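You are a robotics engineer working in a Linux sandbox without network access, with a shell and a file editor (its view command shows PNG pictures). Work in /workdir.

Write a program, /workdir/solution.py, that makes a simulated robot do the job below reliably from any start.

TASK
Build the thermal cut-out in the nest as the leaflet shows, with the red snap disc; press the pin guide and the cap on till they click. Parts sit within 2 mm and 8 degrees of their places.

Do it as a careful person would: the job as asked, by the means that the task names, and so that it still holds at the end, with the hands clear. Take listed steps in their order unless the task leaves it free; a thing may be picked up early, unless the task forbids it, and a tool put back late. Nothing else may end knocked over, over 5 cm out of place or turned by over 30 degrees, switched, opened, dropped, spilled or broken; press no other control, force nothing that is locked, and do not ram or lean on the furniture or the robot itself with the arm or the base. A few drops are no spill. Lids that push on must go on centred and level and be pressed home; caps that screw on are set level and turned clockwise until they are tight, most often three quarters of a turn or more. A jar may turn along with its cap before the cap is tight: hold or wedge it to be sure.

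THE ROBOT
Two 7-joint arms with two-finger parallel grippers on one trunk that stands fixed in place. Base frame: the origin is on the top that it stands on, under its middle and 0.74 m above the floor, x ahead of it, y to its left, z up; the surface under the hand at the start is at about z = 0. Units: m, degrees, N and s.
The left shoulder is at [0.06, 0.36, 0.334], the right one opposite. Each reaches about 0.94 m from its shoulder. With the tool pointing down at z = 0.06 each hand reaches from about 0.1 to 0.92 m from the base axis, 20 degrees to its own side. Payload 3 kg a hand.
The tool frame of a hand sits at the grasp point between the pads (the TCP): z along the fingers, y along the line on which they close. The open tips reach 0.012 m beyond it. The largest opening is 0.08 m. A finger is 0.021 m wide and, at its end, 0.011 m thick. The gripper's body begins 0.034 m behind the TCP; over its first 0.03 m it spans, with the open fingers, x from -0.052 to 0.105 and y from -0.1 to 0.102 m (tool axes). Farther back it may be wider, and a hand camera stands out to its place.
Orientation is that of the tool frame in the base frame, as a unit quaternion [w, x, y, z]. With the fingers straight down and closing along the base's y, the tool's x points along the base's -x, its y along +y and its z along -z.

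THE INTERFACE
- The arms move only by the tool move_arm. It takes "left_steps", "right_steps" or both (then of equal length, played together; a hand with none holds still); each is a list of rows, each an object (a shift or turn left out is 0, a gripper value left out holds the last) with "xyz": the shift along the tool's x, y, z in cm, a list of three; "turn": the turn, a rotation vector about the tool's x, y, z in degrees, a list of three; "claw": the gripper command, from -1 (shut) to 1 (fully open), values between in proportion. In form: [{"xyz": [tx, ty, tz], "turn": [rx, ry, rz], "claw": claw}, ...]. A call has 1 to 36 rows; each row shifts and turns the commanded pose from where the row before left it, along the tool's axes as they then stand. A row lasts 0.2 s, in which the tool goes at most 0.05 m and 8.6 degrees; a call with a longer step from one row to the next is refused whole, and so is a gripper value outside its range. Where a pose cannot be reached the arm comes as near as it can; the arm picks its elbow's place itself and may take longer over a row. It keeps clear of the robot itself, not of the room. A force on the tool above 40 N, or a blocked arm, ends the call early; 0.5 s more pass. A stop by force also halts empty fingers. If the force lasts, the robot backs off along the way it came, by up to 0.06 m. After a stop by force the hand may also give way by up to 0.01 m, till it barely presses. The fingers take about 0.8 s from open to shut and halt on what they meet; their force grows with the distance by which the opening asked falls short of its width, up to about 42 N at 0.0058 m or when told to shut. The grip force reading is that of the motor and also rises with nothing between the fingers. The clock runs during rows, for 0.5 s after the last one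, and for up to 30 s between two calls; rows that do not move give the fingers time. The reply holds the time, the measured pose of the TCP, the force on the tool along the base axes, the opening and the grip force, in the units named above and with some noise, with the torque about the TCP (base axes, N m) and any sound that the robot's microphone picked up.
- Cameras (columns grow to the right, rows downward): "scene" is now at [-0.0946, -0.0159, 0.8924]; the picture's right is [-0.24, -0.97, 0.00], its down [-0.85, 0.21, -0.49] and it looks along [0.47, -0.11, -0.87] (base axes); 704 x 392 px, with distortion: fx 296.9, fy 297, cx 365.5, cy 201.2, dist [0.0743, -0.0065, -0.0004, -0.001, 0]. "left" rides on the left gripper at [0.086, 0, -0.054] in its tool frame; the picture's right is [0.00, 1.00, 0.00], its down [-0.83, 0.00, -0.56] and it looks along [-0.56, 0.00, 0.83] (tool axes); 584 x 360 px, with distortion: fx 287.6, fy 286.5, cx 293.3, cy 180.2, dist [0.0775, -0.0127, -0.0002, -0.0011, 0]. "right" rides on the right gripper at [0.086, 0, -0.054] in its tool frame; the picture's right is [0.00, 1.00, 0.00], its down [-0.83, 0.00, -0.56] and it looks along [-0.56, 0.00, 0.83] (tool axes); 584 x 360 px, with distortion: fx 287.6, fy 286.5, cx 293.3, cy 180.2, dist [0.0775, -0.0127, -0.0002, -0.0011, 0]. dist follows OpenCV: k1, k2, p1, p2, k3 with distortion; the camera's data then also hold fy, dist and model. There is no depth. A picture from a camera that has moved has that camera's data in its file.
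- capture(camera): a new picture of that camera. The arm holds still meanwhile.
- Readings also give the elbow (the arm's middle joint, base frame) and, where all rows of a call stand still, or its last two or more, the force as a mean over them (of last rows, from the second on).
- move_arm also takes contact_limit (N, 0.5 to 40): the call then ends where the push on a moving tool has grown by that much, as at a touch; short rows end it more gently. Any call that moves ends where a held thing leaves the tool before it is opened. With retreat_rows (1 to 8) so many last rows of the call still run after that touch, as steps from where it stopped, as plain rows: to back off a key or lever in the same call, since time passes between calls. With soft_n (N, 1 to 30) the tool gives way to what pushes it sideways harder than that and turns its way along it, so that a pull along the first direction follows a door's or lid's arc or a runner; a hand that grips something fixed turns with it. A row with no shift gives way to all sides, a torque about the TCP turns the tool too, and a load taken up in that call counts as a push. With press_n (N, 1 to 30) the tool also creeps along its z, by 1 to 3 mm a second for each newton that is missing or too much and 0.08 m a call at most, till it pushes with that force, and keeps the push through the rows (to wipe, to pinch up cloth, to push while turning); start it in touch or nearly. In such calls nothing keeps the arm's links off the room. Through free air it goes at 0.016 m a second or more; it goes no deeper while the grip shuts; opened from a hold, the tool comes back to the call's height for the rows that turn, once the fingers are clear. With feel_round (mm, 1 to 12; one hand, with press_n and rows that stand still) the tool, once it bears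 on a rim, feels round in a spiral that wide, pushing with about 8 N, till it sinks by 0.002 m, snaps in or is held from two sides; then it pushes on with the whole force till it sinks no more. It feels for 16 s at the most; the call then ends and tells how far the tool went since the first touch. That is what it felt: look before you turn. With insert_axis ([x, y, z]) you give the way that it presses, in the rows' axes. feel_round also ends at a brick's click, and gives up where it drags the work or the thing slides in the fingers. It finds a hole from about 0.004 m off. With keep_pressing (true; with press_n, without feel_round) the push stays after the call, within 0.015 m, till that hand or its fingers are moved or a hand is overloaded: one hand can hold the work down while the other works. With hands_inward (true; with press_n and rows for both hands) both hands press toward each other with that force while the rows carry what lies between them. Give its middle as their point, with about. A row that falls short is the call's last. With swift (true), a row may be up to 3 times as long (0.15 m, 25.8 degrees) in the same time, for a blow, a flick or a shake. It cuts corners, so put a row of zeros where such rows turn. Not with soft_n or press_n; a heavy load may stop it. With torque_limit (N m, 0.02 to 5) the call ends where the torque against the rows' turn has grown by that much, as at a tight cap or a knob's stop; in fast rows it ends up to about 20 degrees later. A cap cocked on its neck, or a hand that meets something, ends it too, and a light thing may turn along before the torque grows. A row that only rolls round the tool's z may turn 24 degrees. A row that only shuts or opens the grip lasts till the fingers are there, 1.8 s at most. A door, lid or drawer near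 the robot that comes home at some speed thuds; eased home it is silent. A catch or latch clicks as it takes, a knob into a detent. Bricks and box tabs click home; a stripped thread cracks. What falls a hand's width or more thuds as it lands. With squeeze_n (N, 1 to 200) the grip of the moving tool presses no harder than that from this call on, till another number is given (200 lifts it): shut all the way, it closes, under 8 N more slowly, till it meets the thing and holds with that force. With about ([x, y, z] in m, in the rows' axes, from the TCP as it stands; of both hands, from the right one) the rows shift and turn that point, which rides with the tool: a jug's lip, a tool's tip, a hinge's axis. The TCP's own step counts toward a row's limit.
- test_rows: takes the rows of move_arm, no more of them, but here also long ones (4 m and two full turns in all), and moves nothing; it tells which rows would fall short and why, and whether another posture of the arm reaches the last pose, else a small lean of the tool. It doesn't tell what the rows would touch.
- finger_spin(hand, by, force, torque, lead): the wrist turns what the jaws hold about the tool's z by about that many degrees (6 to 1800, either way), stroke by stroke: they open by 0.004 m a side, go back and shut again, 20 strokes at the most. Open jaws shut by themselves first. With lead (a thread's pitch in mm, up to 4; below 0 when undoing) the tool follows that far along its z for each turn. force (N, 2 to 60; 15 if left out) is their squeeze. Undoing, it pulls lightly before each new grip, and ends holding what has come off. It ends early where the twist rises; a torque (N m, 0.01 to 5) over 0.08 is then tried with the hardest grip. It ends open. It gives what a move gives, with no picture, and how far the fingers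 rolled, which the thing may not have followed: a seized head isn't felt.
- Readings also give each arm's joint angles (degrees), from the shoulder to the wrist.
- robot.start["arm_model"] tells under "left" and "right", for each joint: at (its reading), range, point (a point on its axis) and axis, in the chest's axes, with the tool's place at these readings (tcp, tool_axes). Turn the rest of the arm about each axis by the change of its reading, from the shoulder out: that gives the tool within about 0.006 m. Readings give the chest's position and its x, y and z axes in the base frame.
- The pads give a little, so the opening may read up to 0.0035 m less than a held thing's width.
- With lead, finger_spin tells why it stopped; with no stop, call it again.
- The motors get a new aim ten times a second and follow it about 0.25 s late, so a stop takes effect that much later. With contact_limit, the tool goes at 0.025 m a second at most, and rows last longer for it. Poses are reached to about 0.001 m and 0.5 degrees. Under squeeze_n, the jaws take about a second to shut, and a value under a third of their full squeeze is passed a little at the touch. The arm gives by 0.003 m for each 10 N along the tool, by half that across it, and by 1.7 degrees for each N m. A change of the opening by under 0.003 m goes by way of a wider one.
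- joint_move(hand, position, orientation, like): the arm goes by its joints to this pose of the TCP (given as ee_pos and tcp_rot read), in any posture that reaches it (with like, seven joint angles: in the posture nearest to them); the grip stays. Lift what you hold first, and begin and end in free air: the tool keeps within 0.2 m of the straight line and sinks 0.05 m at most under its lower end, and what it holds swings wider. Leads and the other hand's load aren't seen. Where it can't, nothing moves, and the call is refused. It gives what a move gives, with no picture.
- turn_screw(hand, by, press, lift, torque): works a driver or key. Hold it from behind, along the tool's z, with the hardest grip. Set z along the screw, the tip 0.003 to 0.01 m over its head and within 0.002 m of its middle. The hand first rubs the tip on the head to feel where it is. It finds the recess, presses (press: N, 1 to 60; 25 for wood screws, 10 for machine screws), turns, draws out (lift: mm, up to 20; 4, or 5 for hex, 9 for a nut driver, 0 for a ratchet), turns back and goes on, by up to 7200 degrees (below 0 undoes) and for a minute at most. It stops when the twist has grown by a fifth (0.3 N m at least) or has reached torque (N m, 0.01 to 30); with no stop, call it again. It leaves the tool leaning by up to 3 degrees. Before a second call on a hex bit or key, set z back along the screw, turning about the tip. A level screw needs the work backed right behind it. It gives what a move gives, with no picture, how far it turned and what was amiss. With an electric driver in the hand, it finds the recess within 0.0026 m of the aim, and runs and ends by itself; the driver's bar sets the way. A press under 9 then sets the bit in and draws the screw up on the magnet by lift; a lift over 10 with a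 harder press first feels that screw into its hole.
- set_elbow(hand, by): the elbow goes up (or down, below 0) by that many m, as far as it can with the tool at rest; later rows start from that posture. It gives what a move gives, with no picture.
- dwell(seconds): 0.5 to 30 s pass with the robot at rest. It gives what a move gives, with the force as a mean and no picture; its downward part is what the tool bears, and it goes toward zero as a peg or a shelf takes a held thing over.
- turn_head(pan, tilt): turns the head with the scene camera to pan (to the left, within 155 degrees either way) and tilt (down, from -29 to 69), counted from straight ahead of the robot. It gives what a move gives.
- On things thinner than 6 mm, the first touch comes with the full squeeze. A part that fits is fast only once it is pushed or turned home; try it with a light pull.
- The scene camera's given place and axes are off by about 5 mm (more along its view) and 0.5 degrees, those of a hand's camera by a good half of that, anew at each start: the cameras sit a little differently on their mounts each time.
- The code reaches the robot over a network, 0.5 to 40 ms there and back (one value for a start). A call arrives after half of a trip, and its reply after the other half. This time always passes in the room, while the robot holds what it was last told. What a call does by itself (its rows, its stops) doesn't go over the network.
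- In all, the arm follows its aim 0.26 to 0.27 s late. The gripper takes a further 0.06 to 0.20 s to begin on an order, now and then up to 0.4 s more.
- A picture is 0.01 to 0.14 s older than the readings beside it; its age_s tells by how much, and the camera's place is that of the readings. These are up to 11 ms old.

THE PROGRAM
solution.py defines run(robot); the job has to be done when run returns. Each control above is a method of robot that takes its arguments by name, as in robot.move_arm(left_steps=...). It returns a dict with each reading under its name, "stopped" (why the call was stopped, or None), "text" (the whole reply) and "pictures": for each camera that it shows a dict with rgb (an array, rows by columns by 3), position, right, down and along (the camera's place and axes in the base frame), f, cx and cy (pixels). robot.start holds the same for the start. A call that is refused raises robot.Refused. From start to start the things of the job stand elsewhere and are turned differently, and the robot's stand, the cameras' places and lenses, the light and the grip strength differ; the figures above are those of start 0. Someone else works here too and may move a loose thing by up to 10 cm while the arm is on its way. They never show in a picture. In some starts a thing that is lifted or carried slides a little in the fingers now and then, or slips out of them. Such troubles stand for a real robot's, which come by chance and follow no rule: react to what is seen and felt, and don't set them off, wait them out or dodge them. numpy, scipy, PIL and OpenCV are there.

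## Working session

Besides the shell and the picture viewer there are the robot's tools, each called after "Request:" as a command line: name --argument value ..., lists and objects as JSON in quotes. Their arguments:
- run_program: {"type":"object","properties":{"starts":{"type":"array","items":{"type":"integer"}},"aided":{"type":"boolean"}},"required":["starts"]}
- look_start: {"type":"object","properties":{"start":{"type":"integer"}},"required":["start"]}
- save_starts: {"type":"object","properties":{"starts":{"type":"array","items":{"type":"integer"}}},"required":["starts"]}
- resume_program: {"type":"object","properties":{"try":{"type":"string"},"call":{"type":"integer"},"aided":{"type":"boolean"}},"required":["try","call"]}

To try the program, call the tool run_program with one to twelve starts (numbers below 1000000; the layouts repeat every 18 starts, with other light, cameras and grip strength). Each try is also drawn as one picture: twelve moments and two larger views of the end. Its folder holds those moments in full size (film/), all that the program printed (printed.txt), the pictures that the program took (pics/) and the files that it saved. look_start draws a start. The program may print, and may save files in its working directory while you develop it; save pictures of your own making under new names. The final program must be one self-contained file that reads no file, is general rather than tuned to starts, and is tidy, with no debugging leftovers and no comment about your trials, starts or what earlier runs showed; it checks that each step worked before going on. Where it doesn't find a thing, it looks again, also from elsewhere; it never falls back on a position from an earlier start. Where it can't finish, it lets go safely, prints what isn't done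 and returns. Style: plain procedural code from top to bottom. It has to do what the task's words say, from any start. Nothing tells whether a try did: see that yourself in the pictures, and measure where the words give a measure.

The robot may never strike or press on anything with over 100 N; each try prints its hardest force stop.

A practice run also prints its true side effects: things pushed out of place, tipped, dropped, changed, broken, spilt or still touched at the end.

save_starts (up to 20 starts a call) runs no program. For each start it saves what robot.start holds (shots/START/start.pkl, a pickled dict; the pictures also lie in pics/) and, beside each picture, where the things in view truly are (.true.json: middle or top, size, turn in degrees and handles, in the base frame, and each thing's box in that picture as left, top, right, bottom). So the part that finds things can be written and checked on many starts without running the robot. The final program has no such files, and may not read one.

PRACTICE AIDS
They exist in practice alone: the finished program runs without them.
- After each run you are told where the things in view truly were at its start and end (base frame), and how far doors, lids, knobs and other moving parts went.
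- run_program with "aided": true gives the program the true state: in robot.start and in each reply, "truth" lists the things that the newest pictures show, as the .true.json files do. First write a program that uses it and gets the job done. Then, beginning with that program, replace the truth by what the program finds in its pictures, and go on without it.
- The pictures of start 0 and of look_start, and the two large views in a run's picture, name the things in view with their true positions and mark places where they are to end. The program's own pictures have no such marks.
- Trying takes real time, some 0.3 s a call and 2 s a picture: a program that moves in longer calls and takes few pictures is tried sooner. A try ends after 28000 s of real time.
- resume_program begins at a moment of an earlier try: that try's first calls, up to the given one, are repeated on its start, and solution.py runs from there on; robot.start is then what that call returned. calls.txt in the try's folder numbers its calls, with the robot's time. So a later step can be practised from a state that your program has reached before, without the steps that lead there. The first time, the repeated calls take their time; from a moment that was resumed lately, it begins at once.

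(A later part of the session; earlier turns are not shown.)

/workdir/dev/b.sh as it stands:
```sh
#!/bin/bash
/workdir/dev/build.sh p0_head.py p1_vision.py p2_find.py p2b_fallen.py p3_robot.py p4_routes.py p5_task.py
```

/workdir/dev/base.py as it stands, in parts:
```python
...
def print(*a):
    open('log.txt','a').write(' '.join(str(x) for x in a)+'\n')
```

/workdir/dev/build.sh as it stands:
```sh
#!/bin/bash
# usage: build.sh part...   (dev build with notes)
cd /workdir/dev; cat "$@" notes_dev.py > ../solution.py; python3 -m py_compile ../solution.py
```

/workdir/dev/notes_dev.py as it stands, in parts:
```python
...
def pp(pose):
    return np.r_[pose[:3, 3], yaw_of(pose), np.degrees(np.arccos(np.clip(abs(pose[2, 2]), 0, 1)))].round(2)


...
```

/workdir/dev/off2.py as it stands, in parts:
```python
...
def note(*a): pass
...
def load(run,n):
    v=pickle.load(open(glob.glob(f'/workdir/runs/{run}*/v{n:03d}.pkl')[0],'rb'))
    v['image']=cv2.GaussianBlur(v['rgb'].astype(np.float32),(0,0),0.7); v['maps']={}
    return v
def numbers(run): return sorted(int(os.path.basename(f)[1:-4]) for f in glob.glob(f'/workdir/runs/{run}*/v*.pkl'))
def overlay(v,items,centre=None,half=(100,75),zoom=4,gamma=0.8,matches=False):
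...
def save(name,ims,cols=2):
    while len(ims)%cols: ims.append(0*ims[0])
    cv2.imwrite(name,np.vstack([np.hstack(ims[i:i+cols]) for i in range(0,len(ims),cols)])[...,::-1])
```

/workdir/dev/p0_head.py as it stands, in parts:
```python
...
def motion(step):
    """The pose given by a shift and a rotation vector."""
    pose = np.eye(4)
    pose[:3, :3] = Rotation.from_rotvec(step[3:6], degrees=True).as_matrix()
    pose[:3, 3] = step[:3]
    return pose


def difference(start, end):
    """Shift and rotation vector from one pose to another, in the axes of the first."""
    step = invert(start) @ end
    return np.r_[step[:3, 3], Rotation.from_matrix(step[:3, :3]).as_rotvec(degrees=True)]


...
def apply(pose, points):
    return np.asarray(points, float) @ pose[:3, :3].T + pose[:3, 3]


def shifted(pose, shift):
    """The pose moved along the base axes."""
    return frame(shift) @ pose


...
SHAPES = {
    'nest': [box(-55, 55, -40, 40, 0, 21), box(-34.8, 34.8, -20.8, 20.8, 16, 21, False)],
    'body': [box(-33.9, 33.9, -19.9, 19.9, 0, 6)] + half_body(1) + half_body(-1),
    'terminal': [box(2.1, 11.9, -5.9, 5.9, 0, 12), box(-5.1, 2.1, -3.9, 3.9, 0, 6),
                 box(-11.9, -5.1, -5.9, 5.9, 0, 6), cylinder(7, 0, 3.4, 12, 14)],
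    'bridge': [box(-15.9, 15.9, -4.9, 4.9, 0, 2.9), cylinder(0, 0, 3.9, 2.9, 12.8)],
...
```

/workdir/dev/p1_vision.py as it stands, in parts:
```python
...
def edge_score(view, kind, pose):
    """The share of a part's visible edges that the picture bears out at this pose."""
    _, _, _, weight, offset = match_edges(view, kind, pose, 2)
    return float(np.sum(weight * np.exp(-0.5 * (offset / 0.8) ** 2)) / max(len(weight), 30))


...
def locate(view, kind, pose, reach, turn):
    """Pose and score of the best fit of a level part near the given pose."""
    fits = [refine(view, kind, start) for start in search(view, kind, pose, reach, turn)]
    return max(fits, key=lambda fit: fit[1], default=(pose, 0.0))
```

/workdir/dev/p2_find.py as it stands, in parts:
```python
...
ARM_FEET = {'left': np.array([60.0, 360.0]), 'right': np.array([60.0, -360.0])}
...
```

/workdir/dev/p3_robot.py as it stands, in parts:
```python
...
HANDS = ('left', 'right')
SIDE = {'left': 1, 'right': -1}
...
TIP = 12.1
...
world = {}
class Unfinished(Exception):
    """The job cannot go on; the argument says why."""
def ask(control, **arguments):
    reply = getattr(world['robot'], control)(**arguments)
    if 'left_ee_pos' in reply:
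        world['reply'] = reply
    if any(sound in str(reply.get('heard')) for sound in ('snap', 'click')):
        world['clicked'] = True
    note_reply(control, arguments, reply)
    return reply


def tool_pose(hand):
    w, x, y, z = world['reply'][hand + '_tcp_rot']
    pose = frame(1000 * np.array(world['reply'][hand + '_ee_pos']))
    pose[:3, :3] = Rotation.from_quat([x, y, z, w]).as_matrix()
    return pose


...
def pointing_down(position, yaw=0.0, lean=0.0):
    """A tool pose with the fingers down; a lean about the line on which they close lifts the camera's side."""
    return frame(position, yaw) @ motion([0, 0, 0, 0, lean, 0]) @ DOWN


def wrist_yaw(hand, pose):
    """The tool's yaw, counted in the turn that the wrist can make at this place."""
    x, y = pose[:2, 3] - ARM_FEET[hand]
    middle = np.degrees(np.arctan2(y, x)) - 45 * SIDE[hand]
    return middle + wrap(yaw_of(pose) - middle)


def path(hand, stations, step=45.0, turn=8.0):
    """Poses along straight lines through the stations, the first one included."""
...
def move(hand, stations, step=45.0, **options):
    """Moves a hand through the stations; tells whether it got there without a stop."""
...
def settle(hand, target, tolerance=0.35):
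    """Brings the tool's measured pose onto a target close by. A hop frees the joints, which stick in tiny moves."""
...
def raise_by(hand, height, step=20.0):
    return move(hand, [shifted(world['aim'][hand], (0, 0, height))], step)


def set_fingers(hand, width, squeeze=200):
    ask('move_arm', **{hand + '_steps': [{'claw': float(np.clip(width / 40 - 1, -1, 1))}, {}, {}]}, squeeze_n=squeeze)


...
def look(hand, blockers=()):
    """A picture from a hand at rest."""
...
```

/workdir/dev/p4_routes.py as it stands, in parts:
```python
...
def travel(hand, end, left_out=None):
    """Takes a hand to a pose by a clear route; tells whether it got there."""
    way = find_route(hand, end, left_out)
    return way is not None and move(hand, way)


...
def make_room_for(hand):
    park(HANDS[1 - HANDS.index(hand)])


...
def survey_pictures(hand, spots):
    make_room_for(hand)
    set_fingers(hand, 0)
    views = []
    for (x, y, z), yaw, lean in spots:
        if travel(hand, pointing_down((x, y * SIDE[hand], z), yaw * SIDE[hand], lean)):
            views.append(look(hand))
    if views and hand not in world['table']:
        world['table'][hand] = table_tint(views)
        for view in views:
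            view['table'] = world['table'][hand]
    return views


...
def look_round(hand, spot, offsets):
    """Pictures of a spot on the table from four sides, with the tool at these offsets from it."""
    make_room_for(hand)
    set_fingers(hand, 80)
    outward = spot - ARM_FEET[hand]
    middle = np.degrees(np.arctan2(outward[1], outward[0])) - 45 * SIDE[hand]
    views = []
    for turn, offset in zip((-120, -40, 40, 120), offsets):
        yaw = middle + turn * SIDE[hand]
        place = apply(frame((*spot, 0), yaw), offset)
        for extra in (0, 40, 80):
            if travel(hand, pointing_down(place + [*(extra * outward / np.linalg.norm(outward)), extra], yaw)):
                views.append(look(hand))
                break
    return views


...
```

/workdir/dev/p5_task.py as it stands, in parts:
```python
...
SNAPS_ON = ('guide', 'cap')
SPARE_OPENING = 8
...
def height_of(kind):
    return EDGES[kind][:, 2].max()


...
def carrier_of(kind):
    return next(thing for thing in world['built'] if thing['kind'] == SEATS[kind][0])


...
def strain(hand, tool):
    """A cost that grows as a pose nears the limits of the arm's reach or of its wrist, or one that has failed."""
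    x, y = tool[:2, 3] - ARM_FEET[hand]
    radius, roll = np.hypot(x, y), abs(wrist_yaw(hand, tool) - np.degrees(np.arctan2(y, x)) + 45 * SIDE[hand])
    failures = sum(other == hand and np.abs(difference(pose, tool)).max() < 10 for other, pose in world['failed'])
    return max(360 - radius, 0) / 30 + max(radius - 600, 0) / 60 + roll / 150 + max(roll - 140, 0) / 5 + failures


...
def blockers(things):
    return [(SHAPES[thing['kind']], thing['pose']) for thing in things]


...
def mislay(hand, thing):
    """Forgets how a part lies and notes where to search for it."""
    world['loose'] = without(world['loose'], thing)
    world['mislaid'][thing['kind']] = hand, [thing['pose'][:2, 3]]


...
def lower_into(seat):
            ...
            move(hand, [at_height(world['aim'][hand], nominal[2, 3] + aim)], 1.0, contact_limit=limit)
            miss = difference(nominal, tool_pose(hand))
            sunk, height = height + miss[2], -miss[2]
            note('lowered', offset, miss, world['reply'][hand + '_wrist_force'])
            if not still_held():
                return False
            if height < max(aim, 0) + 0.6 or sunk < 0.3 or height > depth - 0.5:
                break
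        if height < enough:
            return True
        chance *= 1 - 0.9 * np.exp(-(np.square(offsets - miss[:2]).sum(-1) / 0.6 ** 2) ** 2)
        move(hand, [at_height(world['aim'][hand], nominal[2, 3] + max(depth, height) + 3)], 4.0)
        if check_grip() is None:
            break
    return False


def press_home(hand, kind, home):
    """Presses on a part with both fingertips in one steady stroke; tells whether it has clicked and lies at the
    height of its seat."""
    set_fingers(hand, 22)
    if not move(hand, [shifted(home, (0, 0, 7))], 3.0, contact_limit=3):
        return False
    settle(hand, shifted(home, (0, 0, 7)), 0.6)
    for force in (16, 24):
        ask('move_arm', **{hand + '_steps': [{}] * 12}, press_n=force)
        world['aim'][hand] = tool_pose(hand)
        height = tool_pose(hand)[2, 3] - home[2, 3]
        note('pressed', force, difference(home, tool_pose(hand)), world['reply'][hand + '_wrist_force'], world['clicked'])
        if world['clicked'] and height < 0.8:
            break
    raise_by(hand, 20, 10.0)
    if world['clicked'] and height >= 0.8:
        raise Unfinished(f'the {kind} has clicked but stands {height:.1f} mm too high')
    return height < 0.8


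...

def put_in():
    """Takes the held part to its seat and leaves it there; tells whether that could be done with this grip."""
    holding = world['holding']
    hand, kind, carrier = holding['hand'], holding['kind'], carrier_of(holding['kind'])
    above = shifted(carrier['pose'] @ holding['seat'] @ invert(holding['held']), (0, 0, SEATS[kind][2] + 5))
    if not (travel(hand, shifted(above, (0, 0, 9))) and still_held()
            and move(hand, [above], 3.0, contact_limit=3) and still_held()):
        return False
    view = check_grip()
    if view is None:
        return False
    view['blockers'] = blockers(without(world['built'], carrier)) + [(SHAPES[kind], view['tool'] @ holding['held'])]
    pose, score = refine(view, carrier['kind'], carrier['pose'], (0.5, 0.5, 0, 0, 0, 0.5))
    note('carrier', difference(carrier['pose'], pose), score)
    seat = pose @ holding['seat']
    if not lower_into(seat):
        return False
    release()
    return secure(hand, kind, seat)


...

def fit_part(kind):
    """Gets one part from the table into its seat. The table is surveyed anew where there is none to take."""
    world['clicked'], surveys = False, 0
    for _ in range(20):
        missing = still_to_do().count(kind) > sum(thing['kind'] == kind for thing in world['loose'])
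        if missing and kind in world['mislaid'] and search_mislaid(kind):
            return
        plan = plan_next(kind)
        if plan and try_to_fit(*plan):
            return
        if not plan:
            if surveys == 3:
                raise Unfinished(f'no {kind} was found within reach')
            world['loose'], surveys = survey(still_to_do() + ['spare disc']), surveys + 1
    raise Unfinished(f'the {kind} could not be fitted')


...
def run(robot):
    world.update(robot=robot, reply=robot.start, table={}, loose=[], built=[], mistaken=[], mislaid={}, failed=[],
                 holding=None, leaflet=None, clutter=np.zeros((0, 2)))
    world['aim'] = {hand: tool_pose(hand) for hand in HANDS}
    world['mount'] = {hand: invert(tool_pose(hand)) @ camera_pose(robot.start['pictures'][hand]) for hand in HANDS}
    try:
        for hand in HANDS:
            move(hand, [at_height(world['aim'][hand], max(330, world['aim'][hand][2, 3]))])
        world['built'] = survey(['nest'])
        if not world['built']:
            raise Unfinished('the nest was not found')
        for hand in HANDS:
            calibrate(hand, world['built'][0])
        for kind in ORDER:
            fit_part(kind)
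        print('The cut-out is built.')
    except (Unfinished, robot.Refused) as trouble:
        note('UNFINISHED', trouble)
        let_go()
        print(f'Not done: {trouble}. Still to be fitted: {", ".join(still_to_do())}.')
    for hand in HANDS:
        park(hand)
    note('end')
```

```bash
cd /workdir; for d in runs/029*; do echo == $d; grep " X " $d/log.txt | cut -d']' -f2- | cut -c1-700; done
```

```text
== runs/029_start43
 X right [16.9, 21.9, 39.3, 138.8, -30.9, 27.2, -22.3]
 X stroke 5 z1.9 F1 snap STOP; [('body', 16), ('guide', 34), ('cap', 43)]
 X hard z1.2 F32 pop; [('body', 16), ('guide', 34), ('cap', 43)]
 X travel True
 X gripped 45.8 z-0.4 F0 snap;lift z-0.4 F0 snap;push 3 z-0.4 F0  STOP;push 6 z-0.3 F1  STOP;push 10 z-0.3 F0  STOP;lift z2.9 F-1 ;[('body', 19), ('guide', 37), ('cap', 46)]push 3 z-0.5 F-0  STOP;push 6 z-0.5 F1  STOP;push 10 z-0.4 F2  STOP;lift z39.6 F-3 ;[('body', 56), ('guide', 74), ('cap', 83)]push 3 z-0.2 F-1  STOP;push 6 z-0.1 F0  STOP;push 10 z-0.1 F1  STOP;
 X pulled [('body', 19), ('guide', 37), ('cap', 47)]
== runs/029_start46
 X left [62.5, 17.0, 4.4, 139.0, -3.4, 24.1, -50.3]
 X stroke 5 z1.9 F1 snap STOP; [('body', 16), ('guide', 34), ('cap', 43)]
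 X hard z1.4 F29 ;hard z1.3 F30 ;hard z1.1 F30 pop; [('body', 16), ('guide', 34), ('cap', 43)]
 X travel True
 X gripped 45.2 z-0.4 F3 snap;lift z-0.4 F3 snap;push 3 z-0.4 F3  STOP;push 6 z-0.5 F3  STOP;push 10 z-0.4 F3  STOP;lift z1.1 F-2 ;[('body', 17), ('guide', 36), ('cap', 45)]push 3 z0.2 F-1  STOP;push 6 z-0.5 F2  STOP;push 10 z-0.6 F2  STOP;lift z38.8 F-1 ;[('body', 55), ('guide', 73), ('cap', 82)]push 3 z4.9 F-0  STOP;push 6 z4.3 F-1  STOP;push 10 z4.2 F-1  STOP;
 X pulled [('body', 24), ('guide', 42), ('cap', 51)]
== runs/029_start47
 X left [8.8, -4.0, 48.3, 170.6, 14.6, 12.6, -47.2]
 X stroke 5 z1.6 F3  STOP;stroke 7 z1.8 F4  STOP;stroke 9 z1.9 F1  STOP;stroke 11 z1.7 F4  STOP;stroke 14 z1.7 F6  STOP; [('body', 16), ('guide', 34), ('cap', 43)]
 X hard z1.7 F-1 pop STOP; [('body', 16), ('guide', 34), ('cap', 43)]
 X travel True
 X gripped 45.4 z-0.8 F0 snap;lift z-0.8 F0 snap;push 3 z-0.9 F3  STOP;push 6 z-0.9 F3  STOP;push 10 z-0.9 F4  STOP;lift z2.9 F-1 ;[('body', 19), ('guide', 38), ('cap', 47)]push 3 z-0.8 F6  STOP;push 6 z-0.8 F4  STOP;push 10 z-0.8 F3  STOP;lift z39.4 F-1 ;[('body', 56), ('guide', 74), ('cap', 83)]push 3 z3.3 F-2  STOP;push 6 z0.0 F-0  STOP;push 10 z-0.4 F-1  STOP;
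 X pulled [('body', 20), ('guide', 38), ('cap', 47)]
== runs/029_start52
 X right [20.3, 37.2, 48.7, 123.1, -45.2, 40.0, -19.2]
 X stroke 5 z1.8 F1 snap STOP; [('body', 16), ('guide', 34), ('cap', 43)]
 X hard z1.5 F28 ;hard z1.3 F28 pop; [('body', 16), ('guide', 34), ('cap', 43)]
 X travel True
 X gripped 45.4 z-0.4 F-0 ;lift z-0.4 F-0 ;push 3 z-0.3 F1 snap STOP;
 X pulled [('body', 18), ('guide', 36), ('cap', 46)]
== runs/029_start65
 X right [21.4, 27.2, 43.3, 133.4, -37.0, 31.6, -25.7]
 X stroke 5 z1.9 F1  STOP;stroke 7 z1.7 F0  STOP;stroke 9 z1.8 F0  STOP;stroke 11 z1.9 F1  STOP;stroke 14 z2.0 F2  STOP; [('body', 16), ('guide', 34), ('cap', 43)]
 X hard z1.1 F31 pop; [('body', 16), ('guide', 34), ('cap', 43)]
 X travel True
 X gripped 45.4 z0.9 F-0 ;lift z0.9 F-0 ;push 3 z1.0 F1 snap STOP;
 X pulled [('body', 18), ('guide', 36), ('cap', 46)]
```

```bash
cd /workdir && for s in 47 65; do grep -A16 "gripped cap" runs/029_start$s/log.txt | cut -c1-160; done; for d in runs/028* runs/027* runs/025*; do echo $d; grep -A14 "held cap" $d/log.txt | grep -E "held cap|truth|lowered|sound" | cut -c1-130; done
```

```text
[545 413s 710w] gripped cap opening 39.60 [ 0.04  0.41  0.3  -0.06  0.1   0.25]
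[550 418s 716w] held cap opening 39.60 sag -0.50 0.68
[550 418s 716w]    truth cap [-0.04  0.09 -0.3 ] tilt 0 yaw 0.26
[550 418s 716w] carrier [-0.27 -0.02  0.    0.    0.   -0.27] 0.67
[552 420s 718w]    settled 1 [ 0.05  0.27  0.1   0.19  0.02 -0.12]
[553 422s 721w] lowered [0. 0.] [-0.74  0.44 -4.2  -0.19 -0.02  0.12] [0.3, 0.7, 0.2]
[554 423s 722w] lowered [0. 0.] [-0.54  0.34 -3.7  -0.19 -0.02  0.12] [0.2, 0.6, 1.0]
[555 424s 724w] lowered [0. 0.] [-0.54  0.34 -3.2  -0.19 -0.02  0.12] [-0.2, -0.7, 0.1]
[556 425s 725w] lowered [0. 0.] [-0.54  0.34 -3.2  -0.19 -0.02  0.12] [0.1, 0.0, 0.3]
[560 428s 728w] X left [8.8, -4.0, 48.3, 170.6, 14.6, 12.6, -47.2]
[564 433s 733w]    settled 2 [ 0.41  0.08  0.5   0.24 -0.08  0.32]
[566 436s 735w]    sound: heard snap
[566 436s 735w]    settled 0 [-0.39  0.38 -0.    0.08 -0.08 -0.08]
[570 440s 739w]    settled 2 [-0.49 -0.42  0.   -0.49  0.   -0.08]
[574 444s 743w]    settled 2 [ 0.01 -0.42  0.5   0.24 -0.08 -0.16]
[576 447s 745w]    settled 0 [ 0.31  0.08 -0.4   0.16  0.16  0.16]
[579 449s 750w] X stroke 5 z1.6 F3  STOP;stroke 7 z1.8 F4  STOP;stroke 9 z1.9 F1  STOP;stroke 11 z1.7 F4  STOP;stroke 14 z1.7 F6  STOP; [('body', 16), ('guide',
[525 400s 701w] gripped cap opening 39.90 [ 0.11  0.19  0.6   0.    0.   -0.03]
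[528 406s 707w] set down cap [-0.15  0.43  0.6   0.    0.   -0.03]
[534 414s 716w] plan cap right [ 320.   -109.89   15.1    90.      0.  ] cost 0.45
[539 420s 721w]    seen cap [ 319.55 -110.88    0.     -0.      0.  ] moved 1.09 score 0.66 0.65
[544 424s 726w] hover cap [ 319.74 -110.68    0.     -0.      0.  ] [0.18 0.2  0.   0.   0.   0.  ] 0.70
[546 426s 727w]    settled 1 [-0.42  0.56  0.5  -0.16 -0.16  0.16]
[549 429s 730w]    settled 2 [-0.02 -0.04  0.   -0.24 -0.24  0.16]
[550 431s 734w] gripped cap opening 39.50 [-0.08  0.14  0.2  -0.24  0.24  0.08]
[555 436s 742w] held cap opening 39.50 sag -0.50 0.71
[555 436s 742w]    truth cap [-0.26 -0.15  0.4 ] tilt 0 yaw -0.31
[555 436s 742w] carrier [ 0.65 -0.88  0.    0.    0.    0.17] 0.66
[562 443s 749w]    settled 5 [-0.2  -0.36  0.2  -0.3   0.14  0.01]
[563 445s 751w] lowered [0. 0.] [-0.47 -0.24 -4.4   0.3  -0.14 -0.01] [0.1, 0.5, -0.4]
[564 447s 754w] lowered [0. 0.] [-0.17  0.04 -4.3   0.3  -0.14 -0.01] [0.7, -1.1, 1.6]
[568 450s 757w] X right [21.4, 27.2, 43.3, 133.4, -37.0, 31.6, -25.7]
[570 452s 758w]    settled 0 [ 0.03 -0.56 -0.6  -0.06 -0.1  -0.  ]
[572 455s 762w]    sound: heard snap
[573 456s 763w]    settled 1 [-0.24  0.32 -0.   -0.06 -0.1  -0.  ]
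[575 459s 765w]    settled 0 [-0.51  0.4  -0.2  -0.06 -0.1  -0.  ]
[577 461s 767w]    settled 0 [-0.19 -0.57  0.   -0.06 -0.1  -0.  ]
[581 466s 771w]    settled 2 [ 0.    0.11  0.8   0.13  0.45 -0.  ]
[584 469s 776w] X stroke 5 z1.9 F1  STOP;stroke 7 z1.7 F0  STOP;stroke 9 z1.8 F0  STOP;stroke 11 z1.9 F1  STOP;stroke 14 z2.0 F2  STOP; [('body', 16), ('guide',
[585 472s 779w]    sound: heard pop
[587 473s 782w] X hard z1.1 F31 pop; [('body', 16), ('guide', 34), ('cap', 43)]
runs/028_start43
[447 515s 667w] held cap opening 40.00 sag -0.50 0.30
[447 515s 667w]    truth cap [0.   0.78 0.4 ] tilt 0 yaw 0.25
[453 523s 672w] lowered [0. 0.] [-0.08  0.29 -4.2  -0.04 -0.1  -0.12] [0.5, 0.3, -0.6]
[454 524s 673w] lowered [0. 0.] [-0.05  0.2  -4.2  -0.04 -0.1  -0.12] [-0.8, -0.5, 0.7]
[465 535s 680w]    sound: heard snap
[496 564s 708w]    sound: heard pop
runs/028_start46
[442 454s 571w] held cap opening 39.40 sag 0.00 0.61
[442 454s 571w]    truth cap [-0.36  0.15 -0.4 ] tilt 0 yaw -0.17
[446 460s 577w] lowered [0. 0.] [-0.21  0.48 -4.7  -0.27  0.11 -0.02] [0.9, 0.5, 0.9]
[447 461s 579w] lowered [0. 0.] [ 0.25 -0.13 -4.7  -0.23  0.27 -0.02] [0.1, -0.4, 1.8]
[455 470s 587w]    sound: heard snap
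runs/028_start47
[574 453s 752w] held cap opening 39.50 sag -0.50 0.72
[574 453s 752w]    truth cap [ 0.13 -0.22 -0.  ] tilt 0 yaw -0.42
[578 458s 757w] lowered [0. 0.] [ 0.04  0.3  -4.4   0.25 -0.05  0.16] [-0.6, 0.9, -0.6]
[579 459s 759w] lowered [0. 0.] [ 0.33  0.5  -3.3   0.25 -0.05  0.16] [-0.3, -1.0, -0.2]
[579 459s 759w] lowered [0. 0.] [ 0.33  0.5  -3.3   0.25 -0.05  0.16] [-0.3, -1.0, -0.2]
[586 468s 764w]    sound: heard snap
[596 479s 776w]    sound: heard pop
runs/028_start52
[489 534s 653w] held cap opening 40.10 sag 0.00 0.65
[489 534s 653w]    truth cap [0.2 0.  0.4] tilt 0 yaw 0.00
[497 544s 662w] lowered [0. 0.] [-0.06  0.37 -2.3   0.   -0.    0.1 ] [-0.2, -0.2, 0.2]
[504 553s 669w]    sound: heard snap
[539 585s 702w]    sound: heard pop
runs/028_start65
[502 381s 684w] held cap opening 39.40 sag 0.00 0.61
[502 381s 684w]    truth cap [ 0.35 -0.1   0.2 ] tilt 0 yaw 0.33
[505 386s 688w] lowered [0. 0.] [ 0.13 -0.11 -3.    0.29  0.08 -0.25] [0.6, -0.6, 0.2]
[514 396s 694w]    sound: heard snap
[539 421s 717w]    sound: heard pop
runs/028_start83
[587 454s 754w] held cap opening 39.60 sag -0.50 0.52
[587 454s 754w]    truth cap [ 0.15 -0.41  0.  ] tilt 0 yaw -0.18
[594 462s 761w] lowered [0. 0.] [ 0.14  0.44 -4.5   0.07 -0.18 -0.17] [0.6, -0.3, 0.2]
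[595 463s 762w] lowered [0. 0.] [ 0.04  0.34 -4.    0.07 -0.18 -0.17] [0.4, 0.3, 0.1]
[596 464s 763w] lowered [0. 0.] [-0.06  0.25 -2.2   0.07 -0.34 -0.09] [0.6, 0.8, 1.8]
[604 472s 769w]    sound: heard snap
runs/027_start47
[573 452s 620w] held cap opening 38.80 sag 0.00 0.71
[573 452s 620w]    truth cap [0.25 0.77 0.5 ] tilt 0 yaw 0.41
[576 456s 624w] lowered [0. 0.] [ 0.02 -0.01 -3.6   0.29 -0.28  0.05] [0.2, -1.2, 0.2]
[576 456s 624w] lowered [0. 0.] [ 0.02 -0.01 -3.6   0.29 -0.28  0.05] [0.2, -1.2, 0.2]
[583 464s 629w]    sound: heard snap, pop
runs/027_start50
[726 780s 787w] held cap opening 40.00 sag 0.00 0.69
[726 780s 787w]    truth cap [-0.23  0.88 -0.5 ] tilt 0 yaw 0.10
[728 784s 791w] lowered [0. 0.] [-0.17 -0.3  -4.6   0.03  0.06 -0.14] [-0.4, 0.7, -0.5]
[729 785s 792w] lowered [0. 0.] [ 0.04  0.01 -1.9   0.11  0.14 -0.14] [-0.3, 1.1, 0.0]
[737 793s 797w]    sound: heard snap, pop
runs/027_start65
[510 394s 568w] held cap opening 39.50 sag -0.50 0.67
[510 394s 568w]    truth cap [-0.42 -0.42  0.4 ] tilt 0 yaw -0.10
[515 401s 575w] lowered [0. 0.] [ 0.42  0.55 -4.1   0.09  0.01  0.29] [0.5, 0.1, -0.5]
[516 402s 576w] lowered [0. 0.] [ 0.52  0.55 -2.7   0.09  0.01  0.29] [0.2, -0.1, 0.0]
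[523 409s 582w]    sound: heard snap, pop
runs/025_start43
[474 542s 564w] held cap opening 40.00 sag -0.50 0.37
[474 542s 564w]    truth cap [-0.36  0.21  0.4 ] tilt 0 yaw -0.40
[481 550s 571w] lowered [0. 0.] [-0.25 -0.32 -3.   -0.29 -0.31 -0.17] [0.1, 0.2, 1.2]
[488 559s 578w]    sound: heard snap
runs/025_start46
[427 444s 479w] held cap opening 39.60 sag -0.50 0.64
[427 444s 479w]    truth cap [ 0.14  0.3  -0.  ] tilt 0 yaw 0.32
[434 452s 486w] lowered [0. 0.] [-0.48 -0.74 -4.6   0.08  0.03  0.04] [-0.7, -0.8, 0.5]
[435 454s 488w] lowered [0. 0.] [-0.43 -0.66 -4.5   0.08  0.03  0.04] [-1.1, 1.0, 0.8]
[444 465s 499w]    sound: heard snap
runs/025_start47
[505 373s 536w] held cap opening 39.60 sag 0.00 0.71
[505 373s 536w]    truth cap [-0.25 -0.22 -0.3 ] tilt 0 yaw 0.31
[507 377s 539w] lowered [0. 0.] [-0.57 -0.01 -4.1  -0.19  0.25 -0.12] [0.0, -0.2, 0.5]
[508 378s 540w] lowered [0. 0.] [-0.27  0.09 -3.2  -0.11  0.33 -0.12] [0.1, 0.1, 0.0]
[508 378s 540w] lowered [0. 0.] [-0.27  0.09 -3.2  -0.11  0.33 -0.12] [0.1, 0.1, 0.0]
[516 387s 547w]    sound: heard snap, pop
runs/025_start49
[528 486s 570w] held cap opening 39.60 sag -0.50 0.63
[528 486s 570w]    truth cap [-0.18 -0.77  0.1 ] tilt 0 yaw -0.45
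[534 494s 576w] lowered [0. 0.] [-0.47  0.35 -4.6   0.49 -0.21  0.18] [-1.1, 0.0, 0.2]
[535 495s 577w] lowered [0. 0.] [-0.01  0.12 -4.5   0.51 -0.05  0.18] [-1.1, -0.3, 0.1]
[542 504s 583w]    sound: heard snap
runs/025_start50
[333 393s 400w] held cap opening 39.70 sag -1.00 0.64
[333 393s 400w]    truth cap [-0.74 -1.16  0.4 ] tilt 0 yaw 0.07
[335 396s 404w] lowered [0. 0.] [ 0.43  0.34 -4.4   0.02 -0.31  0.36] [0.6, -0.6, 1.0]
[336 397s 405w] lowered [0. 0.] [ 0.03  0.75 -3.9   0.02 -0.14 -0.13] [0.3, 0.8, 1.8]
[337 398s 406w] lowered [0. 0.] [-0.17  0.75 -3.5   0.1  -0.23 -0.13] [0.5, 0.8, 3.7]
[337 398s 406w] lowered [0. 0.] [-0.17  0.75 -3.5   0.1  -0.23 -0.13] [0.5, 0.8, 3.7]
[345 409s 413w]    sound: heard snap
runs/025_start52
[395 436s 451w] held cap opening 39.80 sag -0.50 0.51
[395 436s 451w]    truth cap [-0.3  0.7 -0.2] tilt 0 yaw 0.00
[397 440s 453w] lowered [0. 0.] [-0.19  0.54 -4.4   0.07  0.09 -0.04] [0.7, 0.4, 0.2]
[398 441s 455w] lowered [0. 0.] [ 0.73  0.59 -4.4   0.07  0.09 -0.04] [-0.2, -0.2, 0.8]
[405 450s 462w]    sound: heard snap
```

```bash
cd /workdir
python3 - <<'E'
def sub(f,a,b):
    s=open(f).read(); assert s.count(a)==1,(f,a,s.count(a)); open(f,'w').write(s.replace(a,b))
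s=open('dev/p5_task.py').read()
a=s.index('def press_home('); b=s.index('def put_in():')
s=s[:a]+'''def press_home(hand, kind, seat):
    """Presses on a part with both fingertips, in slow and steady strokes, till it clicks.
    Tells whether it lies at the height of its seat."""
    home = pointing_down(apply(seat, (0, 0, height_of(kind) + TIP)), easy_yaw(hand, seat[:2, 3]))
    set_fingers(hand, 22)
    if not (travel(hand, shifted(home, (0, 0, 22))) and move(hand, [shifted(home, (0, 0, 7))], 3.0, contact_limit=3)):
        return False
    for force in (13, 16, 19):
        settle(hand, shifted(home, (0, 0, 6)), 0.6)
        move(hand, [shifted(home, (0, 0, -12))], 1.0, contact_limit=force)
        ask('dwell', seconds=1.0)
        height = tool_pose(hand)[2, 3] - home[2, 3]
        note('pressed', kind, hand, force, difference(home, tool_pose(hand)), world['reply'][hand + '_wrist_force'], world['clicked'])
        if world['clicked'] or height > 2.5:
            break
    raise_by(hand, 20, 10.0)
    if world['clicked'] != (height < 2.5):
        raise Unfinished(f'the {kind} has clicked but stands too high' if world['clicked'] else f'the {kind} does not click')
    return height < 2.5


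def secure(hand, kind, seat):
    """Presses a part that lies in its seat home, if it is one that clicks on, and looks whether it sits right.
    Tells whether it does; from then on it counts as built in."""
    pressed = False
    if kind in SNAPS_ON:
        # The arm with the longer reach gives more, so its push overshoots less; a hard one springs the guide off.
        hand = max(HANDS, key=lambda hand: np.linalg.norm(seat[:2, 3] - ARM_FEET[hand]))
        make_room_for(hand)
        pressed = press_home(hand, kind, seat)
    set_fingers(hand, 80)
    for _ in range(3 if pressed or kind not in SNAPS_ON else 0):
        pose, score = locate(look(hand, blockers(world['built'])), kind, seat, 2, 6)
        miss = difference(seat, pose)
        note('placed', kind, pp(pose), miss, score)
        seen = np.linalg.norm(miss[:2]) < 2.2 and abs(miss[5]) < 8 and score > 0.35
        if seen or pressed:
            world['built'].append({'kind': kind, 'pose': pose if seen else seat})
            return True
        raise_by(hand, 30)
    mislay(hand, {'kind': kind, 'pose': seat})
    return False


def refasten_guide():
    """Takes a guide that has sprung off its catch by its ends and pushes it down till it clicks again."""
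    grips = [(hand, carrier_of('cap')['pose'] @ pointing_down((0, 0, 4 + TIP), turn)) for hand in HANDS for turn in (90, 270)]
    for hand, grip in sorted(grips, key=lambda entry: strain(*entry)):
        world['clicked'] = world['popped'] = False
        make_room_for(hand)
        set_fingers(hand, 46 + SPARE_OPENING)
        if travel(hand, shifted(grip, (0, 0, 25))):
            settle(hand, shifted(grip, (0, 0, 14)), 0.6)
            if move(hand, [grip], 3.0, contact_limit=3):
                set_fingers(hand, 0)
                move(hand, [shifted(grip, (0, 0, -5))], 1.0, contact_limit=4)
                ask('dwell', seconds=1.0)
                set_fingers(hand, 46 + SPARE_OPENING)
            raise_by(hand, 30, 10.0)
        note('REFASTENED', hand, world['clicked'], world['popped'])
        if world['clicked'] and not world['popped']:
            return
    raise Unfinished('the guide has sprung off and does not click on again')


'''+s[b:]
open('dev/p5_task.py','w').write(s)
sub('dev/p5_task.py','''            fit_part(kind)
''','''            fit_part(kind)
            if world['popped']:
                refasten_guide()
''')
sub('dev/p5_task.py','''holding=None, leaflet=None, clutter''','''holding=None, popped=False, leaflet=None, clutter''')
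sub('dev/p5_task.py','''    x, y = tool[:2, 3] - ARM_FEET[hand]
    radius, roll = np.hypot(x, y), abs(wrist_yaw(hand, tool) - np.degrees(np.arctan2(y, x)) + 45 * SIDE[hand])
''','''    radius, roll = np.linalg.norm(tool[:2, 3] - ARM_FEET[hand]), abs(wrist_yaw(hand, tool) - easy_yaw(hand, tool[:2, 3]))
''')
sub('dev/p3_robot.py','''    if any(sound in str(reply.get('heard')) for sound in ('snap', 'click')):
        world['clicked'] = True
''','''    if any(sound in str(reply.get('heard')) for sound in ('snap', 'click')):
        world['clicked'] = True
    if 'pop' in str(reply.get('heard')):
        world['popped'] = True
''')
sub('dev/p3_robot.py','''def wrist_yaw(hand, pose):
    """The tool's yaw, counted in the turn that the wrist can make at this place."""
    x, y = pose[:2, 3] - ARM_FEET[hand]
    middle = np.degrees(np.arctan2(y, x)) - 45 * SIDE[hand]
''','''def easy_yaw(hand, spot):
    """The tool's yaw over a spot on the table when the wrist is in the middle of its range."""
    x, y = spot - ARM_FEET[hand]
    return np.degrees(np.arctan2(y, x)) - 45 * SIDE[hand]


def wrist_yaw(hand, pose):
    """The tool's yaw, counted in the turn that the wrist can make at this place."""
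    middle = easy_yaw(hand, pose[:2, 3])
''')
sub('dev/p4_routes.py','''    middle = np.degrees(np.arctan2(outward[1], outward[0])) - 45 * SIDE[hand]
    views = []
''','''    views = []
''')
sub('dev/p4_routes.py','yaw = middle + turn * SIDE[hand]','yaw = easy_yaw(hand, spot) + turn * SIDE[hand]')
E
dev/b.sh; grep -n "   test" runs/025_start47/log.txt | sed -n '6,12p;100,103p;195,197p' | cut -c1-330; grep -v "   test" runs/025_start47/log.txt | sed -n '/placed terminal/,/gripped bridge/p' | tail -12 | cut -c1-200
```

```text
50:[185 223s 253w]    test right [352.66 378.86  19.1  103.66   0.  ] row 3, 4 (row 3: the arm would meet the other arm; short by 0.097 m and 12.0 degrees; another posture of the arm reaches the last pose)
51:[186 223s 254w]    test right [352.66 378.86  19.1  103.66   0.  ] row 5, 6 (row 5: the arm would meet the other arm; short by 0.132 m and 0.0 degrees; another posture of the arm reaches the last pose)
52:[187 223s 255w]    test right [352.66 378.86  19.1  103.66   0.  ] row 4, 5 (row 4: the arm would meet the other arm; short by 0.092 m and 0.0 degrees; another posture of the arm reaches the last pose)
53:[188 223s 255w]    test right [352.66 378.86  19.1  103.66   0.  ] row 2, 3, 4, 5 (row 2: the arm would meet the other arm; short by 0.195 m and 0.0 degrees; another posture of the arm reaches the last pose)
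54:[189 223s 256w]    test right [352.66 378.86  19.1  103.66   0.  ] row 3, 4 (row 3: the arm would meet the other arm; short by 0.119 m and 16.0 degrees; another posture of the arm reaches the last pose)
55:[190 223s 257w]    test right [352.66 378.86  19.1  103.66   0.  ] row 5, 6 (row 5: the arm would meet the other arm; short by 0.197 m and 0.0 degrees; another posture of the arm reaches the last pose)
56:[191 223s 257w]    test right [352.66 378.86  19.1  103.66   0.  ] row 4, 5 (row 4: the arm would meet the other arm; short by 0.118 m and 0.0 degrees; another posture of the arm reaches the last pose)
144:[279 223s 330w]    test right [352.66 378.86  19.1   58.66   0.  ] row 3, 4 (row 3: the arm would meet the other arm; short by 0.196 m and 0.0 degrees; another posture of the arm reaches the last pose)
145:[280 223s 331w]    test right [352.66 378.86  19.1   58.66   0.  ] row 2, 3, 4, 5 (row 2: the arm would meet the other arm; short by 0.195 m and 0.0 degrees; another posture of the arm reaches the last pose)
146:[281 223s 331w]    test right [352.66 378.86  19.1   73.66   0.  ] row 3, 4 (row 3: the arm would meet the other arm; short by 0.097 m and 8.0 degrees; another posture of the arm reaches the last pose)
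147:[282 223s 332w]    test right [352.66 378.86  19.1   73.66   0.  ] row 5, 6 (row 5: the arm would meet the other arm; short by 0.134 m and 0.0 degrees; another posture of the arm reaches the last pose)
239:[374 223s 407w]    test right [352.66 378.86  19.1   88.66   0.  ] row 5, 6 (row 5: the arm would meet the other arm; short by 0.2 m and 0.0 degrees; another posture of the arm reaches the last pose)
240:[375 223s 408w]    test right [352.66 378.86  19.1   88.66   0.  ] row 3, 4 (row 3: the arm would meet the other arm; short by 0.196 m and 0.0 degrees; another posture of the arm reaches the last pose)
241:[376 223s 409w]    test right [352.66 378.86  19.1   88.66   0.  ] row 2, 3, 4, 5 (row 2: the arm would meet the other arm; short by 0.195 m and 0.0 degrees; another posture of the arm reaches the last pose)
[175 209s 243w] held terminal opening 10.80 sag -0.50 0.59
[175 209s 243w]    truth terminal [-0.4   0.71 -0.73] tilt 0 yaw 0.49
[175 209s 244w] carrier [-0.26  0.45  0.    0.    0.    0.52] 0.65
[176 210s 244w]    settled 0 [ 0.07 -0.16  0.2   0.13  0.1  -0.17]
[177 214s 247w] lowered [0. 0.] [ 0.33 -0.24 -0.1  -0.13 -0.1   0.17] [0.3, -0.2, 0.3]
[182 219s 251w] placed terminal [250.24  88.62  22.   -89.63   0.  ] [-0.23  0.07  0.    0.    0.    0.2 ] 0.74
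[378 223s 409w] plan bridge left [352.66 378.86  19.1  -76.34   0.  ] cost 5.05
[383 240s 417w]    seen bridge [352.48 378.26   0.   -76.73   0.  ] moved 0.63 score 0.75 0.75
[388 245s 421w] hover bridge [352.57 377.4    0.   -75.63   0.  ] [ 0.85 -0.11  0.    0.    0.    1.1 ] 0.70
[389 246s 422w]    settled 0 [ 0.23 -0.08 -0.5  -0.14 -0.18  0.17]
[390 247s 423w]    settled 0 [ 0.32 -0.05 -0.3  -0.14 -0.18  0.17]
[391 249s 424w] gripped bridge opening 6.40 [-0.39 -0.07  0.3   0.14  0.18 -0.17]
```

```bash
cd /workdir && python3 - <<'E'
def sub(f,a,b):
    s=open(f).read(); assert s.count(a)==1,(f,a,s.count(a)); open(f,'w').write(s.replace(a,b))
sub('dev/p5_task.py','''        if height < enough:
            return True''','''        if height < enough or world['clicked']:
            return True''')
E
dev/b.sh; cat dev/t16.py dev/off2.py dev/t8.py; ls runs/024_*/f*.pkl; grep -h "RECOVER" runs/024_*/log.txt | grep -B1 "RECOVER disc" | cut -c1-200
```

```text
import sys; sys.path.insert(0,'dev')
from off2 import *
# calibration views of 018_start14: upright parts round the nest
vs=[load('018_start14',n) for n in (30,34,38,42)]
mount=motion([86.66,2.28,-59.98,-26.89,-27.02,86.98])
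for v in vs: v['camera']=v['tool']@mount
nest={'kind':'nest','pose':frame((250.07,60.12,0),-89.9)}
for kind,spot in (('terminal',(230,10)),('guide',(180,60)),('bridge',(300,0)),('disc',(250,60)),('cap',(250,60)),('body',(250,60))):
    t=time.time(); p,s=find_fallen(vs,kind,np.array(spot),[nest]); print(kind,pp(p),round(s,2),[round(edge_score(v,kind,p),2) for v in vs],round(time.time()-t,1))
import pickle,glob,json,sys,time,os
for f in ('p0_head','p1_vision','p2_find','p2b_fallen','p3_robot','p4_routes','p5_task'):
    exec(compile(open(f'/workdir/dev/{f}.py').read(),f,'exec'))
np.set_printoptions(precision=2,suppress=True,linewidth=170)
def note(*a): pass
def pp(pose): return np.r_[pose[:3, 3], yaw_of(pose), np.degrees(np.arccos(np.clip(abs(pose[2, 2]), 0, 1)))].round(2)
def load(run,n):
    v=pickle.load(open(glob.glob(f'/workdir/runs/{run}*/v{n:03d}.pkl')[0],'rb'))
    v['image']=cv2.GaussianBlur(v['rgb'].astype(np.float32),(0,0),0.7); v['maps']={}
    return v
def numbers(run): return sorted(int(os.path.basename(f)[1:-4]) for f in glob.glob(f'/workdir/runs/{run}*/v*.pkl'))
def overlay(v,items,centre=None,half=(100,75),zoom=4,gamma=0.8,matches=False):
    c=project(v,(items[0][1][:3,3] if centre is None else np.array(centre,float))[None])[0]
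    x0,y0=int(c[0]-half[0]),int(c[1]-half[1])
    M=np.array([[zoom,0,-x0*zoom+(zoom-1)/2],[0,zoom,-y0*zoom+(zoom-1)/2]],float)
    im=cv2.warpAffine((255*(v['rgb']/255.)**gamma).astype(np.uint8),M,(2*half[0]*zoom,2*half[1]*zoom),flags=cv2.INTER_CUBIC)
    keep=v['blockers']
    for i,(k,p) in enumerate(items):
        v['blockers']=[(SHAPES[a],b) for j,(a,b) in enumerate(items) if j!=i]
        _,px,_=visible_edges(v,k,p)
        for q in px: cv2.circle(im,tuple(np.rint((M@[*q,1])*16).astype(int)),16,[(255,0,0),(0,255,0),(0,128,255),(255,0,255)][i%4],-1,cv2.LINE_AA,4)
    v['blockers']=keep
    return im
def save(name,ims,cols=2):
    while len(ims)%cols: ims.append(0*ims[0])
    cv2.imwrite(name,np.vstack([np.hstack(ims[i:i+cols]) for i in range(0,len(ims),cols)])[...,::-1])
import sys,glob,pickle,cv2,numpy as np
# t8.py zoom run:n run:n ...   zoom 0 = whole picture, 1 = around the fingers
z=int(sys.argv[1]); ims=[]
for a in sys.argv[2:]:
    run,n=a.split(':'); n=int(n)
    run=run.replace('_','_start')
    v=pickle.load(open(glob.glob(f'/workdir/runs/{run}/v{n:03d}.pkl')[0],'rb'))
    im=v['rgb'].copy(); h,w=im.shape[:2]
    if z: im=cv2.resize((255*(im[h-170:,w//2-95:w//2+95]/255.)**.75).astype(np.uint8),(380,340),interpolation=cv2.INTER_CUBIC)
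    else: im=cv2.resize(im,(520,320))
    cv2.putText(im,a,(5,20),0,0.6,(255,255,0),2); ims.append(im)
c=4 if z else 3
while len(ims)%c: ims.append(0*ims[0])
cv2.imwrite('/workdir/m1.png',np.vstack([np.hstack(ims[i:i+c]) for i in range(0,len(ims),c)])[...,::-1])
runs/024_start15/f119.pkl
runs/024_start15/f187.pkl
runs/024_start15/f287.pkl
runs/024_start15/f327.pkl
runs/024_start15/f518.pkl
runs/024_start15/f535.pkl
runs/024_start15/f646.pkl
runs/024_start15/f760.pkl
runs/024_start15/f837.pkl
runs/024_start15/f854.pkl
runs/024_start17/f126.pkl
runs/024_start17/f272.pkl
runs/024_start17/f289.pkl
runs/024_start17/f316.pkl
runs/024_start17/f405.pkl
runs/024_start17/f422.pkl
runs/024_start17/f509.pkl
runs/024_start17/f608.pkl
runs/024_start17/f701.pkl
runs/024_start17/f829.pkl
[760 908s 821w]    RECOVER truth [([0.197, 0.105, 0.004], -14.0, 0)]
[760 908s 821w] RECOVER disc [229.96 111.09] 4 [ 196.99  105.32    0.64 -162.63    2.44] [ 0.   -0.04  1.  ] 0.73
--
[701 878s 766w]    RECOVER truth [([0.24, 0.04, 0.004], -4.0, 180)]
[701 878s 766w] RECOVER disc [229.56  13.33] 4 [239.66  40.59   0.2  -79.52   0.78] [-0.01  0.01  1.  ] 0.38
```

```bash
cd /workdir && cat > dev/t17.py <<'E'
import sys; sys.path.insert(0,'dev')
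from off2 import *
ims=[]
for run,n in (('024_start15',760),('024_start17',701)):
    kind,spot,things,call,pose,score=pickle.load(open(f'runs/{run}/f{n}.pkl','rb'))
    ns=[k for k in numbers(run) if k<=n][-4:]
    vs=[load(run,k) for k in ns]
    for v in vs: v['blockers']=[(SHAPES[t['kind']],t['pose']) for t in things]
    flipped=pose@motion([0,0,8,180,0,0])
    print(run,[round(edge_score(v,kind,pose),2) for v in vs],[round(edge_score(v,kind,flipped),2) for v in vs])
    ims+=[overlay(v,[],centre=pose[:3,3],half=(40,35)) for v in vs]
save('m1.png',ims,4)
E
python3 dev/t17.py
```

```text
024_start15 [0.79, 0.76, 0.71, 0.78] [0.77, 0.84, 0.67, 0.71]
024_start17 [0.35, 0.34, 0.4, 0.45] [0.6, 0.59, 0.66, 0.75]
```

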